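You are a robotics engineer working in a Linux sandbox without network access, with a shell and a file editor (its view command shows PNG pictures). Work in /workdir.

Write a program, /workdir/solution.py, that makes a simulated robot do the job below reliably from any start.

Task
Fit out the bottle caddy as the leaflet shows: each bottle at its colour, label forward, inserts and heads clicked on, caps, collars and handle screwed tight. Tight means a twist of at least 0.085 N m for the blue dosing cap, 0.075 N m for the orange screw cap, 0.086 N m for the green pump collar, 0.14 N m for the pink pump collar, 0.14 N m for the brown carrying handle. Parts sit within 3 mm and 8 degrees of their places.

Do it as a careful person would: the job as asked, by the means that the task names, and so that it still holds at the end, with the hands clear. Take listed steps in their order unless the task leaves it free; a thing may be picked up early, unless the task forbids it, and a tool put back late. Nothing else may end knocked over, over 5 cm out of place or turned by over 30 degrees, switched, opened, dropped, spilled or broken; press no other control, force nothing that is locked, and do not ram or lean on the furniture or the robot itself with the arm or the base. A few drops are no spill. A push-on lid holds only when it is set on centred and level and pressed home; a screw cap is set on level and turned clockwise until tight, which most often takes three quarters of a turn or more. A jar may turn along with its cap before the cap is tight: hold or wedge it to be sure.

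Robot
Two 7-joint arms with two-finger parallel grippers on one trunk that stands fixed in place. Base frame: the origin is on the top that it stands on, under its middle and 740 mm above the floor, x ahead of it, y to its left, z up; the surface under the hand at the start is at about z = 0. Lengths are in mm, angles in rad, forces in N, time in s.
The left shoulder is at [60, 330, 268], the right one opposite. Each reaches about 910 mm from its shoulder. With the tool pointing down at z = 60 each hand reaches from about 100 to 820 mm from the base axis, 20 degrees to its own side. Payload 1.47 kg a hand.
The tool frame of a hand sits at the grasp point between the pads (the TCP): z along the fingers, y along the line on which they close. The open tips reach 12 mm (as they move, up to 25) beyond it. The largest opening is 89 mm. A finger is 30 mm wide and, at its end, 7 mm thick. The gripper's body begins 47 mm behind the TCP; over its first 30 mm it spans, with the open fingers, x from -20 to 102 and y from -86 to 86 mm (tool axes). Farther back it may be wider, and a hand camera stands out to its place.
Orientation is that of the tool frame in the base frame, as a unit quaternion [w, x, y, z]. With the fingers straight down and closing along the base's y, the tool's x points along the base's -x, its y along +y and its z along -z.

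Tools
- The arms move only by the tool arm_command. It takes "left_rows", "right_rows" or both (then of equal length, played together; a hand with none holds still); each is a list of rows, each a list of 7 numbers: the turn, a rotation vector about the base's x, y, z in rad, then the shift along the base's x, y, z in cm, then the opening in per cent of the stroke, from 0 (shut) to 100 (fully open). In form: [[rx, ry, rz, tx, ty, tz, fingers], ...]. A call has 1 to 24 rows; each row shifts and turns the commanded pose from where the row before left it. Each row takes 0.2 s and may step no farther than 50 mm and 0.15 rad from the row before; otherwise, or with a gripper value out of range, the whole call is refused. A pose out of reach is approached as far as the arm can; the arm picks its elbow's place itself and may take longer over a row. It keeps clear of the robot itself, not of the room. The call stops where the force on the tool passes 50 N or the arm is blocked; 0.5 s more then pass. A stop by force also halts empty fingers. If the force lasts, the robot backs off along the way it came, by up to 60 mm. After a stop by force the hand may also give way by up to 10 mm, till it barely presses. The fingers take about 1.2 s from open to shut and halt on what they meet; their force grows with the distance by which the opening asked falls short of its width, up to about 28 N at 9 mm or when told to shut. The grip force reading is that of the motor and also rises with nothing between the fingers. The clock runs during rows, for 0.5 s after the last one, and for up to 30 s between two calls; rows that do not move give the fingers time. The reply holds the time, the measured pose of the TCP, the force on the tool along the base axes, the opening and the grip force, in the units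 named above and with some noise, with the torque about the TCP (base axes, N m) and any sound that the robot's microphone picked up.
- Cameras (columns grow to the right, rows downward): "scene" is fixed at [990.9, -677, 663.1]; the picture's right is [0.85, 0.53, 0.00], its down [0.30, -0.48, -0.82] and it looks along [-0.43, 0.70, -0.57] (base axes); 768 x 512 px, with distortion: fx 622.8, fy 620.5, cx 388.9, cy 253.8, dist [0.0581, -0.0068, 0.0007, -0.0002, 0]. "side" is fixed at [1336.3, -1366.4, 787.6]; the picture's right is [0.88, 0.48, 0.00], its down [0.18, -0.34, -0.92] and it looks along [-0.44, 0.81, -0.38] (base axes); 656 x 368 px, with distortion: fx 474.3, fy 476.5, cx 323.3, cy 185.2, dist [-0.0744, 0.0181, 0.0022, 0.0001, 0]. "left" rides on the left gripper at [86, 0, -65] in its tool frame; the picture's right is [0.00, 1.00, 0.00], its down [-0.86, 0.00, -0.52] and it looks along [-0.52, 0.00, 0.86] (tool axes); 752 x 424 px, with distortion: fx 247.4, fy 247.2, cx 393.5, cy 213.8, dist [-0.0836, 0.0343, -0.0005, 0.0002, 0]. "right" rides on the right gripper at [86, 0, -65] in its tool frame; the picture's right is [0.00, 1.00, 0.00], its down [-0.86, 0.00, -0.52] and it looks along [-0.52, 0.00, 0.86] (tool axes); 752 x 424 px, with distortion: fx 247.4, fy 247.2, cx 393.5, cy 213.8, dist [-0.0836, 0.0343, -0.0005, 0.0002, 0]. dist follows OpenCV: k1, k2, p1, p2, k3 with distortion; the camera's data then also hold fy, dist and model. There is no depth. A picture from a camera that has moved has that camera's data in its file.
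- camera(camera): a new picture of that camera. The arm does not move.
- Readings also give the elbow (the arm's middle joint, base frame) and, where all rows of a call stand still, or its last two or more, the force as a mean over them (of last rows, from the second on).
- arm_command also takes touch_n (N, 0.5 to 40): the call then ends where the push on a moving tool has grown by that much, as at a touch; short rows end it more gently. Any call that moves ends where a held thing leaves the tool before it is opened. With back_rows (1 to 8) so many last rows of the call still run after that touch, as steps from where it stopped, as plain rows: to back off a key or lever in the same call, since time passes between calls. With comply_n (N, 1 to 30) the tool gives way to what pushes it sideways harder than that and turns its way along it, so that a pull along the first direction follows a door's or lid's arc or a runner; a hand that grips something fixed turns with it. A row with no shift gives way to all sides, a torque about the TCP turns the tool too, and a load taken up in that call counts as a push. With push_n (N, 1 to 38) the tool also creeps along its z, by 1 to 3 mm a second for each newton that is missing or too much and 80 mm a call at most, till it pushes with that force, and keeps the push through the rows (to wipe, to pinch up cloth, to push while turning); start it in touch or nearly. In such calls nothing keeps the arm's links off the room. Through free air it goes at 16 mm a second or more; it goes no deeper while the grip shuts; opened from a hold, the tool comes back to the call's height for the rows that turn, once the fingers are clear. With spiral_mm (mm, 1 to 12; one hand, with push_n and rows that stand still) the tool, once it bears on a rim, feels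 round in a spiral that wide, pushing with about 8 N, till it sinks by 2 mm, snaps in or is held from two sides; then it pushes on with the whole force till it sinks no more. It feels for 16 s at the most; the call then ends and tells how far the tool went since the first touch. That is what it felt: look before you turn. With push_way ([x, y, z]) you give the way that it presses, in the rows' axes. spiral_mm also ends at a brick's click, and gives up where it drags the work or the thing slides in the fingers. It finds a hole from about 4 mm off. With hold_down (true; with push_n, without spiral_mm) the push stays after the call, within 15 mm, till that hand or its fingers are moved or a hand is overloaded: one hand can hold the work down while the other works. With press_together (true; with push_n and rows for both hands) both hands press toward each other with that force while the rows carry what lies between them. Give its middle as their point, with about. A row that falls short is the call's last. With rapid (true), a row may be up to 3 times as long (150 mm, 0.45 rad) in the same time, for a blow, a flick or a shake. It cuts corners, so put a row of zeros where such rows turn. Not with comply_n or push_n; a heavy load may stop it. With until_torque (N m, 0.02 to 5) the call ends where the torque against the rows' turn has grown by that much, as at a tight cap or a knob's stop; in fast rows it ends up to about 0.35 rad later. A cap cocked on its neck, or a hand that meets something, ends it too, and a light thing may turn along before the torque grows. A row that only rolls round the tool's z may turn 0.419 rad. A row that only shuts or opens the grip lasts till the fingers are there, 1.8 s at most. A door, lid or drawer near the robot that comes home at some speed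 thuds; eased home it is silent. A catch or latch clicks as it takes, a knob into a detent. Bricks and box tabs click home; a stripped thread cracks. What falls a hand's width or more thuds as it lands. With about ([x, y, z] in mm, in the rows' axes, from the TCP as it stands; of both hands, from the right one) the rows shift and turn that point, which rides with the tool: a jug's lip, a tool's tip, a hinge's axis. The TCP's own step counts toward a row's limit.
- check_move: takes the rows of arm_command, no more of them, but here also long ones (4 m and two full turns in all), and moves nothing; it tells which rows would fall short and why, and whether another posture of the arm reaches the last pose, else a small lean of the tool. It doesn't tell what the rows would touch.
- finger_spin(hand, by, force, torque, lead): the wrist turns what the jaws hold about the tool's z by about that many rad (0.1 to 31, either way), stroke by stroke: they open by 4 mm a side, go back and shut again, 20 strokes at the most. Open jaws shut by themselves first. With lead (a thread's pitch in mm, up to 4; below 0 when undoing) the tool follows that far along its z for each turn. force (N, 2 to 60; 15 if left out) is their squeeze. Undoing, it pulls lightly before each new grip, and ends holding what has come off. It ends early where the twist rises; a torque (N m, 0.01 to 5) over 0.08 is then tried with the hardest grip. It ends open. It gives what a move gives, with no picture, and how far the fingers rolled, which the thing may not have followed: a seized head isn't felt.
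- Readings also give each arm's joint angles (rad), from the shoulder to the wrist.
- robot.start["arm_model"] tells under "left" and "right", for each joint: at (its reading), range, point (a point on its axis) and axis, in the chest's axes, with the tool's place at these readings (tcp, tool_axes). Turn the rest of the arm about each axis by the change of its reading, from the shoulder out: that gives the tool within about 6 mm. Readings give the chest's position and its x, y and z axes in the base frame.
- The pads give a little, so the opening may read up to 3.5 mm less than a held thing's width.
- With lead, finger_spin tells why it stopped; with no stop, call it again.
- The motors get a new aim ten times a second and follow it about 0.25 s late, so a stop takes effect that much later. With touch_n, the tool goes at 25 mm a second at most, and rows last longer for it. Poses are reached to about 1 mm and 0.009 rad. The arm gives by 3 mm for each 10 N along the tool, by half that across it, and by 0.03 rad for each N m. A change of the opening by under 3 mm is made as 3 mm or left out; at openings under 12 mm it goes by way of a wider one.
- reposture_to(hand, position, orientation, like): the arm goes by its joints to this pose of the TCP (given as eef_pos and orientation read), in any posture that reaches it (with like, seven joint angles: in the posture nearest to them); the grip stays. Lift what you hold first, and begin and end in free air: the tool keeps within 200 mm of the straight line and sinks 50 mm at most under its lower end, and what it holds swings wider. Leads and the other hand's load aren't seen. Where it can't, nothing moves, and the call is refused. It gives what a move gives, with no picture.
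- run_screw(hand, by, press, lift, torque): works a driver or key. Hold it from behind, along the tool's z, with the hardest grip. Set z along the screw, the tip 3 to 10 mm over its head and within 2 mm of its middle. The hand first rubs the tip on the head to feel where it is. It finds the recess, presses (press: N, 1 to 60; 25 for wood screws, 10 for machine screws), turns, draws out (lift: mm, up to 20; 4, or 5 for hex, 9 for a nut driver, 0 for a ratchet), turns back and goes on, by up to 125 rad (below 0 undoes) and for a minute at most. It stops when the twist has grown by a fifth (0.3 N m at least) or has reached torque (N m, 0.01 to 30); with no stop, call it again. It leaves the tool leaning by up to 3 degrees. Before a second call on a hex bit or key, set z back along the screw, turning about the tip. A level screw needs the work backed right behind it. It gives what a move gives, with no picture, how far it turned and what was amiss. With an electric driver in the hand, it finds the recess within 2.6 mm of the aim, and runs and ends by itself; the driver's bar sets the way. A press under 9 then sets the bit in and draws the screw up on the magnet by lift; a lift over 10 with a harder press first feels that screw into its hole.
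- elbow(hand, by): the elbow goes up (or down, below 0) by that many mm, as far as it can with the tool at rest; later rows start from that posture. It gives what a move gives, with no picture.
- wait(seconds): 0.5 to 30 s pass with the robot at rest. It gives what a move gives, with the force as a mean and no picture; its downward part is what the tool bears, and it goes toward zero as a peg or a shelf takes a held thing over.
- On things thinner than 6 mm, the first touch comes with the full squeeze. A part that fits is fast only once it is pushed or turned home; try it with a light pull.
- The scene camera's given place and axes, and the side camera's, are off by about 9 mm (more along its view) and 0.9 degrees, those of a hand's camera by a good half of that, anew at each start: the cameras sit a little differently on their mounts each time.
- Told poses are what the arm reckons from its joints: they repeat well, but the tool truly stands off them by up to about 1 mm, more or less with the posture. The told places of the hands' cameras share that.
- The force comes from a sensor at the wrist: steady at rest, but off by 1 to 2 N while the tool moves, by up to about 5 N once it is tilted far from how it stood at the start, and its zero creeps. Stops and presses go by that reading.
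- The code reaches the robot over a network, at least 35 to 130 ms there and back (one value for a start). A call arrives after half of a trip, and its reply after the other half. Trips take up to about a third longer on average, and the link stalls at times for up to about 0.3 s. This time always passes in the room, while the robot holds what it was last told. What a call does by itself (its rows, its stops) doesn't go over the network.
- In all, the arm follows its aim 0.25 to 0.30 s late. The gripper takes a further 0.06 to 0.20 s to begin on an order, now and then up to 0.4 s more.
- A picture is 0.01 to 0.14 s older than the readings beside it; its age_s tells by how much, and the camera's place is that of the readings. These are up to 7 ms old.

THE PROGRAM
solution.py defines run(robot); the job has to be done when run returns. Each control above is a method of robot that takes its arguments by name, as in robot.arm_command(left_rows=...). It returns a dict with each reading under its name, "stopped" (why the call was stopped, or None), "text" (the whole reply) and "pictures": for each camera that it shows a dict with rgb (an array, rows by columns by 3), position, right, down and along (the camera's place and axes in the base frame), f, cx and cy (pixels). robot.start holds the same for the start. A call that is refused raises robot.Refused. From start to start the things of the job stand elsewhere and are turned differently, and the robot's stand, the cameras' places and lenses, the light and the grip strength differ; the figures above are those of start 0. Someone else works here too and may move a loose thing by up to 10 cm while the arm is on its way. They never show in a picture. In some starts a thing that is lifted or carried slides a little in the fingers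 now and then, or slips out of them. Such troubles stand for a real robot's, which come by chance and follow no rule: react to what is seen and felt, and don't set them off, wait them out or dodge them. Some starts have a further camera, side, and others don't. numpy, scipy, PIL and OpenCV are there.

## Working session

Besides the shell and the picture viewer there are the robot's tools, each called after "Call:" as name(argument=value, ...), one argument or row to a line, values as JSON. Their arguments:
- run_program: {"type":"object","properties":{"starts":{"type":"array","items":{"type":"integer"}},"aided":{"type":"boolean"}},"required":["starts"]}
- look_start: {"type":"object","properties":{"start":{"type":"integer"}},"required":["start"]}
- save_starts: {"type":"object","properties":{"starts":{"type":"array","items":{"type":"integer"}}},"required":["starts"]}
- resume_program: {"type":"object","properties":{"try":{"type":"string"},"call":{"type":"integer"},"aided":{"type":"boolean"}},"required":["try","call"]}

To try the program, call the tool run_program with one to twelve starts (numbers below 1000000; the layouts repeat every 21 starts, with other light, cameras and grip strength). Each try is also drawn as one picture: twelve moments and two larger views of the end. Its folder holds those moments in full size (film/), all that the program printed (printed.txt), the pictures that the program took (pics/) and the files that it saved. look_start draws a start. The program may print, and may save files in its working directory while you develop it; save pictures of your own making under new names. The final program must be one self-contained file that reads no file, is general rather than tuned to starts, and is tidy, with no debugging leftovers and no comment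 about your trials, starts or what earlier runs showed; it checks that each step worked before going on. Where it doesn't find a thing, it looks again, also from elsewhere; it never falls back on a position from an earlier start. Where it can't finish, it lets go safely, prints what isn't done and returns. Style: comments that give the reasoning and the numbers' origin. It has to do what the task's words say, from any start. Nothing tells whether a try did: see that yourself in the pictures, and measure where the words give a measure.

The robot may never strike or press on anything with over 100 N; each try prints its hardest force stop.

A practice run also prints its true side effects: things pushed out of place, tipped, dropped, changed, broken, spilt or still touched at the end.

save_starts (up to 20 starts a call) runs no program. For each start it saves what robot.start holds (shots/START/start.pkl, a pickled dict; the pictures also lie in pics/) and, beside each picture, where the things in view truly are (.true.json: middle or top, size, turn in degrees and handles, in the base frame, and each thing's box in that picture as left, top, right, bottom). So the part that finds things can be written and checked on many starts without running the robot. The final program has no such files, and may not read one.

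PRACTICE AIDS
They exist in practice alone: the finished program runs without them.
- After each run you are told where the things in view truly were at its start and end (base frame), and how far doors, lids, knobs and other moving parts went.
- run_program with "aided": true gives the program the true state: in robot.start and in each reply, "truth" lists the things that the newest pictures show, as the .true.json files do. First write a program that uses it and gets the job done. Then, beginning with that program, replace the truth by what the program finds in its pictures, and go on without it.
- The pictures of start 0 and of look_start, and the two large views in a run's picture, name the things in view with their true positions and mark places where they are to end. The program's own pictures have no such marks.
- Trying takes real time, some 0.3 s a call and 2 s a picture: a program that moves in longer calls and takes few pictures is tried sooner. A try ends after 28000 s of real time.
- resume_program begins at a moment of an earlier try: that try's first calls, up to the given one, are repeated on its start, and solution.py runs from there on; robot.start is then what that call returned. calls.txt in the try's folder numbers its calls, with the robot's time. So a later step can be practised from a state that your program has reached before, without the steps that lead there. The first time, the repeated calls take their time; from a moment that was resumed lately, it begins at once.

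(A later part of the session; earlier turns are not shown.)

```bash
cd /workdir; wc dev/src/*; ls dev runs | head -100
```

```text
  128   410  3434 dev/src/00_geometry.py
  198  1267  9865 dev/src/10_shapes.py
  189  1459 11300 dev/src/20_vision.py
   94   680  5719 dev/src/22_search.py
   82   600  5018 dev/src/24_calibrate.py
  104   797  6184 dev/src/26_parts.py
  345  2052 17119 dev/src/30_arm.py
  220  1299 11420 dev/src/40_world.py
  159  1234  9265 dev/src/45_plan.py
  260  1449 12248 dev/src/50_skills.py
  192   895  8342 dev/src/60_task.py
 1971 12142 99914 total
dev:
__pycache__
build.py
cache
cal1.py
crop_layouts.py
data.py
ed.py
exp
lib.py
mock.py
mockall.sh
mont.py
off.py
pic.py
src
t_survey.py
top.py
truth.py
xb.py

runs:
003_start0
004_start0
005_start11
006_start11
007_start1
008_start12
008_start14
008_start15
008_start29
009_start11
010_start11
011_start11
012_start11
013_start11
014_start11
015_start11
016_start11
017_start11
018_start11
019_start0
019_start1
019_start10
019_start2
019_start3
019_start4
019_start5
019_start6
019_start7
019_start8
019_start9
020_start11
020_start12
020_start13
020_start14
020_start15
020_start16
020_start17
020_start18
020_start19
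020_start20
```

```bash
cd /workdir; cat dev/src/00_geometry.py dev/src/10_shapes.py
```

```text
"""Fit out the bottle caddy: bottles, inserts, caps, pumps, collars, heads, handle.

Lengths are in mm, angles in rad, forces in N. Everything is found with the two hand cameras by
fitting solid models of the parts to the pictures; each part is looked at again just before it is
gripped, in the fingers, and after it is fitted.
"""
import collections
import copy
import functools
import itertools
import math

import cv2
import numpy as np
from scipy import ndimage
from scipy.spatial import ConvexHull
from scipy.spatial.transform import Rotation

# ---------------------------------------------------------------------------------------------
# Geometry
# ---------------------------------------------------------------------------------------------

PI = math.pi
X, Y, Z = np.eye(3)


class Trouble(Exception):
    """A step did not work out; the caller may look again and try anew."""


def turn(rotvec):
    return Rotation.from_rotvec(np.array(rotvec, float)).as_matrix()


def rotvec(matrix):
    return Rotation.from_matrix(matrix).as_rotvec()


def wrap(angle):
    return (angle + PI) % (2 * PI) - PI


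def norm(vector):
    return float(np.linalg.norm(vector))


def unit(vector):
    return np.asarray(vector, float) / max(norm(vector), 1e-9)


def flat(vector):
    return np.array([vector[0], vector[1], 0.0])


def heading(vector):
    return math.atan2(vector[1], vector[0])


def toward(angle):
    return np.array([math.cos(angle), math.sin(angle), 0.0])


def angle_between(a, b):
    return math.atan2(norm(np.cross(a, b)), float(np.dot(a, b)))


def swing(a, b):
    """The shortest rotation that takes direction a to direction b."""
    axis = np.cross(a, b)
    if norm(axis) < 1e-9:
        axis = np.cross(a, X if abs(a[0]) < 0.9 else Y)
    return turn(unit(axis) * angle_between(a, b))


def smoothstep(value, low, high):
    return np.clip((value - low) / (high - low), 0.0, 1.0)


class Pose:
    """A rigid placement: rotation R (its columns are the axes) and position p."""

    def __init__(self, R=None, p=(0, 0, 0)):
        self.R = np.eye(3) if R is None else np.asarray(R, float)
        self.p = np.array(p, float)

    def __matmul__(self, other):
        return Pose(self.R @ other.R, self.R @ other.p + self.p)

    def __call__(self, points):
        return np.asarray(points, float) @ self.R.T + self.p

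    def inverse(self):
        return Pose(self.R.T, -self.R.T @ self.p)

    def shifted(self, by):
        return Pose(self.R, self.p + by)

    def turned(self, by, about=None):
        about = self.p if about is None else about
        return Pose(turn(by) @ self.R, turn(by) @ (self.p - about) + about)

    def spun(self, angle):
        """Turned about its own z."""
        return self @ Pose(turn(Z * angle))

    def at_height(self, z):
        return Pose(self.R, [*self.p[:2], z])

    @property
    def axis(self):
        return self.R[:, 2]

    @property
    def tilt(self):
        return angle_between(self.axis, Z)


def pointing_down(camera_heading):
    """Tool axes with the fingers straight down and the camera (tool x) on that side."""
    x = toward(camera_heading)
    return np.column_stack([x, np.cross(-Z, x), -Z])


def tool_axes(fingers, camera_side):
    """Tool axes from the direction of the fingers and, roughly, the side of the camera."""
    z = unit(fingers)
    y = unit(np.cross(z, camera_side))
    return np.column_stack([np.cross(y, z), y, z])
# ---------------------------------------------------------------------------------------------
# Shapes
# ---------------------------------------------------------------------------------------------

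# Colour families. WARM is orange, wood and brown alike; HOLE is only darker than its rim.
BLUE, GREEN, PINK, WARM, WHITE, GREY, HOLE = range(7)
PRINT = HOLE    # in searching, where openings play no part, the last place is for printed lines


class Piece:
    """A convex solid of one colour, with points along its edges."""

    def __init__(self, corners, colour):
        hull = ConvexHull(np.array(corners, float))
        self.colour, self.corners = colour, hull.points[hull.vertices]
        self.solid = hull.volume > 0.1 * hull.area
        self.planes = np.unique(hull.equations.round(6), axis=0)
        rows = []
        for face, neighbours in enumerate(hull.neighbors):
            for k, other in enumerate(neighbours):
                normals = hull.equations[[face, other], :3]
                if other > face and norm(normals[0] - normals[1]) > 1e-5:
                    a, b = hull.points[np.delete(hull.simplices[face], k)]
                    count = math.ceil(norm(b - a) / 6)
                    rows += [[*(a + (b - a) * (i + 0.5) / count), *unit(b - a), *normals.ravel(),
                              norm(b - a) / count, colour] for i in range(count)]
        self.edges = np.array(rows)    # point, direction, both faces' normals, length, colour

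    def distance(self, points):
        return (points @ self.planes[:, :3].T + self.planes[:, 3]).max(axis=1)


class Shape:
    """A union of pieces. A part's origin is the middle of its foot; z runs up, x to its front."""

    def __init__(self, *pieces):
        self.pieces, self.solids = pieces, [piece for piece in pieces if piece.solid]
        self.corners = np.vstack([piece.corners for piece in pieces])
        self.edges = np.vstack([piece.edges for piece in pieces])
        self.points = np.vstack([self.corners, self.edges[:, :3]])
        self.low, self.high = self.corners.min(axis=0), self.corners.max(axis=0)
        self.height = self.high[2]
        self.middle = np.array([0, 0, (self.low[2] + self.high[2]) / 2])
        self.radius = np.linalg.norm(self.corners - self.middle, axis=1).max()

    def distance(self, points):
        """About how far the points lie outside; negative inside."""
        return np.min([piece.distance(points) for piece in self.solids], axis=0)

    def lattice(self, step, margin=0.0):
        """Points of a lattice in the shape, or within the margin of it."""
        counts = np.ceil((self.high - self.low + 2 * margin) / step).astype(int)
        points = (np.indices(counts).reshape(3, -1).T - (counts - 1) / 2) * step + (self.low + self.high) / 2
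        return points[self.distance(points) < margin]

    def cast(self, eye, rays):
        """How far along each ray the shape is met (inf if never), and its colour there."""
        depth, colour = np.full(len(rays), np.inf), np.full(len(rays), -1)
        near = np.flatnonzero(np.linalg.norm(np.cross(rays, self.middle - eye), axis=1) < self.radius)
        for piece in self.pieces if len(near) else ():
            slope = rays[near] @ piece.planes[:, :3].T
            reach = -(piece.planes[:, :3] @ eye + piece.planes[:, 3]) / np.where(slope == 0, 1e-12, slope)
            enter = np.where(slope < 0, reach, -np.inf).max(axis=1)
            hit = (enter < np.where(slope >= 0, reach, np.inf).min(axis=1)) & (enter > 0) & (enter < depth[near])
            depth[near[hit]], colour[near[hit]] = enter[hit], piece.colour
        return depth, colour


def ring(diameter, z, side=0.0):
    """A circle; or, given a side, a square of that side with corners rounded to the diameter."""
    angles = (np.arange(24) + 0.5) * PI / 12
    points = np.column_stack([np.cos(angles), np.sin(angles)])
    points = points * diameter / 2 * 1.005 + np.sign(points) * max(0.0, side - diameter) / 2
    return np.column_stack([points, np.full(24, z)])


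def lathe(colour, *profile):
    """A piece from its (diameter, height) or (corner diameter, height, side) sections."""
    return Piece(np.vstack([ring(*section) for section in profile]), colour)


def block(colour, xs, ys, zs):
    return Piece(list(itertools.product(xs, ys, zs)), colour)


def patch(colour, outline, facing):
    """A label, tag or opening: a very flat pyramid, so that only its border is an edge."""
    outline = np.array(outline, float) + 0.05 * facing
    return Piece(np.vstack([outline, outline.mean(axis=0) + 0.1 * facing]), colour)


def rectangle(colour, xs, ys, zs, facing):
    return patch(colour, list(itertools.product(xs, ys, zs)), facing)


def nozzle(diameter, z, start, end):
    return Piece(np.vstack([ring(diameter, x) @ turn(Y * PI / 2).T + z * Z for x in (start, end)]), WHITE)


# The parts' sizes were measured in the hand cameras' pictures and between the fingers.
def bottle_shape(colour, bore):
    return Shape(lathe(colour, (20, 0, 44), (20, 77, 44), (20, 84, bore + 3)),
                 lathe(colour, (bore + 4, 84), (bore + 4, 98), (bore + 3, 100)),
                 patch(HOLE, ring(bore, 100), Z),
                 rectangle(WHITE, [22], (-14, 14), (30, 70), X))


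def insert_shape(colour, bore, height, base, tip, hole):
    return Shape(lathe(colour, (bore - 0.8, 0), (bore - 0.8, 8)),
                 lathe(colour, (bore + 4.5, 8), (bore + 4.5, 10)),
                 lathe(colour, (base, 10), (tip, height)),
                 patch(HOLE, ring(hole, height), Z))


def drum(colour, diameter, height):
    return lathe(colour, (diameter, 0), (diameter - 0.6, height - 0.6))    # the top edge is broken


def collar_shape(colour, diameter):
    return Shape(drum(colour, diameter, 18), patch(HOLE, ring(14, 17.4), Z))


def pump_shape(colour, bore):
    return Shape(lathe(WHITE, (4.5, 0), (4.5, 58)),
                 lathe(WHITE, (7, 58), (bore - 1, 66), (bore - 1, 88)),
                 lathe(colour, (bore + 5, 88), (bore + 5, 90)),
                 lathe(WHITE, (13, 90), (13, 100)),
                 lathe(WHITE, (6, 100), (6, 110)))


def head_shape(colour, diameter, spout):
    return Shape(drum(colour, diameter, 18), nozzle(6, 12, diameter / 2 - 1, diameter / 2 + spout))


HANDLE = Shape(lathe(WARM, (22, 0), (22, 10), (16, 14)), lathe(WARM, (16, 14), (16, 118)),
               lathe(WARM, (16, 118), (34, 130), (34, 146), (24, 152)))

# The caddy's pockets: colour and place along it. Its origin lies on the board, x toward the tags.
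POCKETS = {BLUE: -120.0, GREEN: -50.0, WARM: 50.0, PINK: 120.0}
CADDY_TOP, POCKET_FLOOR, STUD_TOP = 36.0, 8.0, 50.0
CADDY = Shape(block(WARM, (-35, 35), (-155, 155), (0, CADDY_TOP)),
              lathe(WHITE, (6, CADDY_TOP), (6, STUD_TOP)),
              *[piece for colour, y in POCKETS.items() for piece in (
                  rectangle(HOLE, (-23, 23), (y - 23, y + 23), [CADDY_TOP], Z),
                  rectangle(colour, (25, 33), (y - 20, y + 20), [CADDY_TOP], Z),
                  rectangle(colour, [35], (y - 20, y + 20), (12, 30), X))])
# The pumps' stand: a plate with a narrow and a wide tube, and where a pump in each has its foot.
STAND_SEATS = {GREEN: (0, -42.5, 8), PINK: (0, 42.5, 8)}
STAND = Shape(block(GREY, (-28, 28), (-70, 70), (0, 4)),
              *[Piece(np.vstack([ring(width, 4), ring(width, 94)]) + flat(STAND_SEATS[colour]), GREY)
                for colour, width in ((GREEN, 21), (PINK, 34))])
# The leaflet is an A3 sheet that leans back at 60 degrees; its origin is the middle of its foot.
LEAFLET = Shape(Piece([(x - 148.5 * up, y, 257 * up + 1) for x in (-2, 0) for y in (-210, 210) for up in (0, 1)], WHITE))
BOARD_TOP = 8.0
BOARD = Shape(block(GREY, (-159.3, 159.3), (-389, 389), (0, BOARD_TOP)))
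PEG = Shape(block(GREY, (80, 90), (90, 100), (0, 24)))     # room for the handle's peg, in the board's frame


@functools.cache
def gripper_shape(opening):
    """The gripper in its tool frame at an opening (in whole mm), as the cameras show it."""
    half, tip = opening / 2, tip_reach(opening)
    elbow_y, elbow_z = np.interp(opening, [0, 44, 89], [49, 67, 86]), np.interp(opening, [0, 44, 89], [-40, -50, -66])
    pieces = [block(GREY, (-20, 30), (-52, 52), (-62, -47)), block(GREY, (-38, 38), (-52, 52), (-150, -62)),
              block(GREY, (-58, -35), (-16, 16), (-118, -78))]
    for side in (-1, 1):
        link = [(half + 5, tip - 40), (half + 15, tip - 39), (elbow_y, elbow_z), (elbow_y, elbow_z - 12), (30, -70), (20, -47)]
        pieces += [block(GREY, (-15, 15), (side * half, side * (half + 7)), (tip - 10, tip)),
                   block(GREY, (-15, 15), (side * half, side * (half + 10)), (tip - 41, tip - 9)),
                   Piece([(x, side * y, z) for x in (-19, 19) for y, z in link], GREY)]
    return Shape(*pieces)


@functools.cache
def gripper_points(opening):
    """Points all over the gripper, its camera and the wrist, to judge clearances by."""
    shape = Shape(*gripper_shape(opening).pieces, block(GREY, (66, 114), (-16, 16), (-104, -56)),
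                  block(GREY, (30, 70), (-16, 16), (-135, -85)), lathe(GREY, (84, -260), (84, -150)))
    inside = shape.lattice(9)
    return np.vstack([shape.corners, shape.edges[::2, :3], inside[shape.distance(inside) > -9]])


class Thing:
    """A shape at a pose."""

    def __init__(self, name, shape, pose=None):
        self.name, self.shape, self.pose = name, shape, pose

    @property
    def middle(self):
        return self.pose(self.shape.middle)

    def distance(self, points):
        return self.shape.distance(self.pose.inverse()(points))

    def covers(self, points, margin=0.0):
        """Whether the points lie above or below this flat-lying box, or within a margin of it."""
        return (np.abs(self.pose.inverse()(points)) - self.shape.high)[..., :2].max(axis=-1) < margin
```

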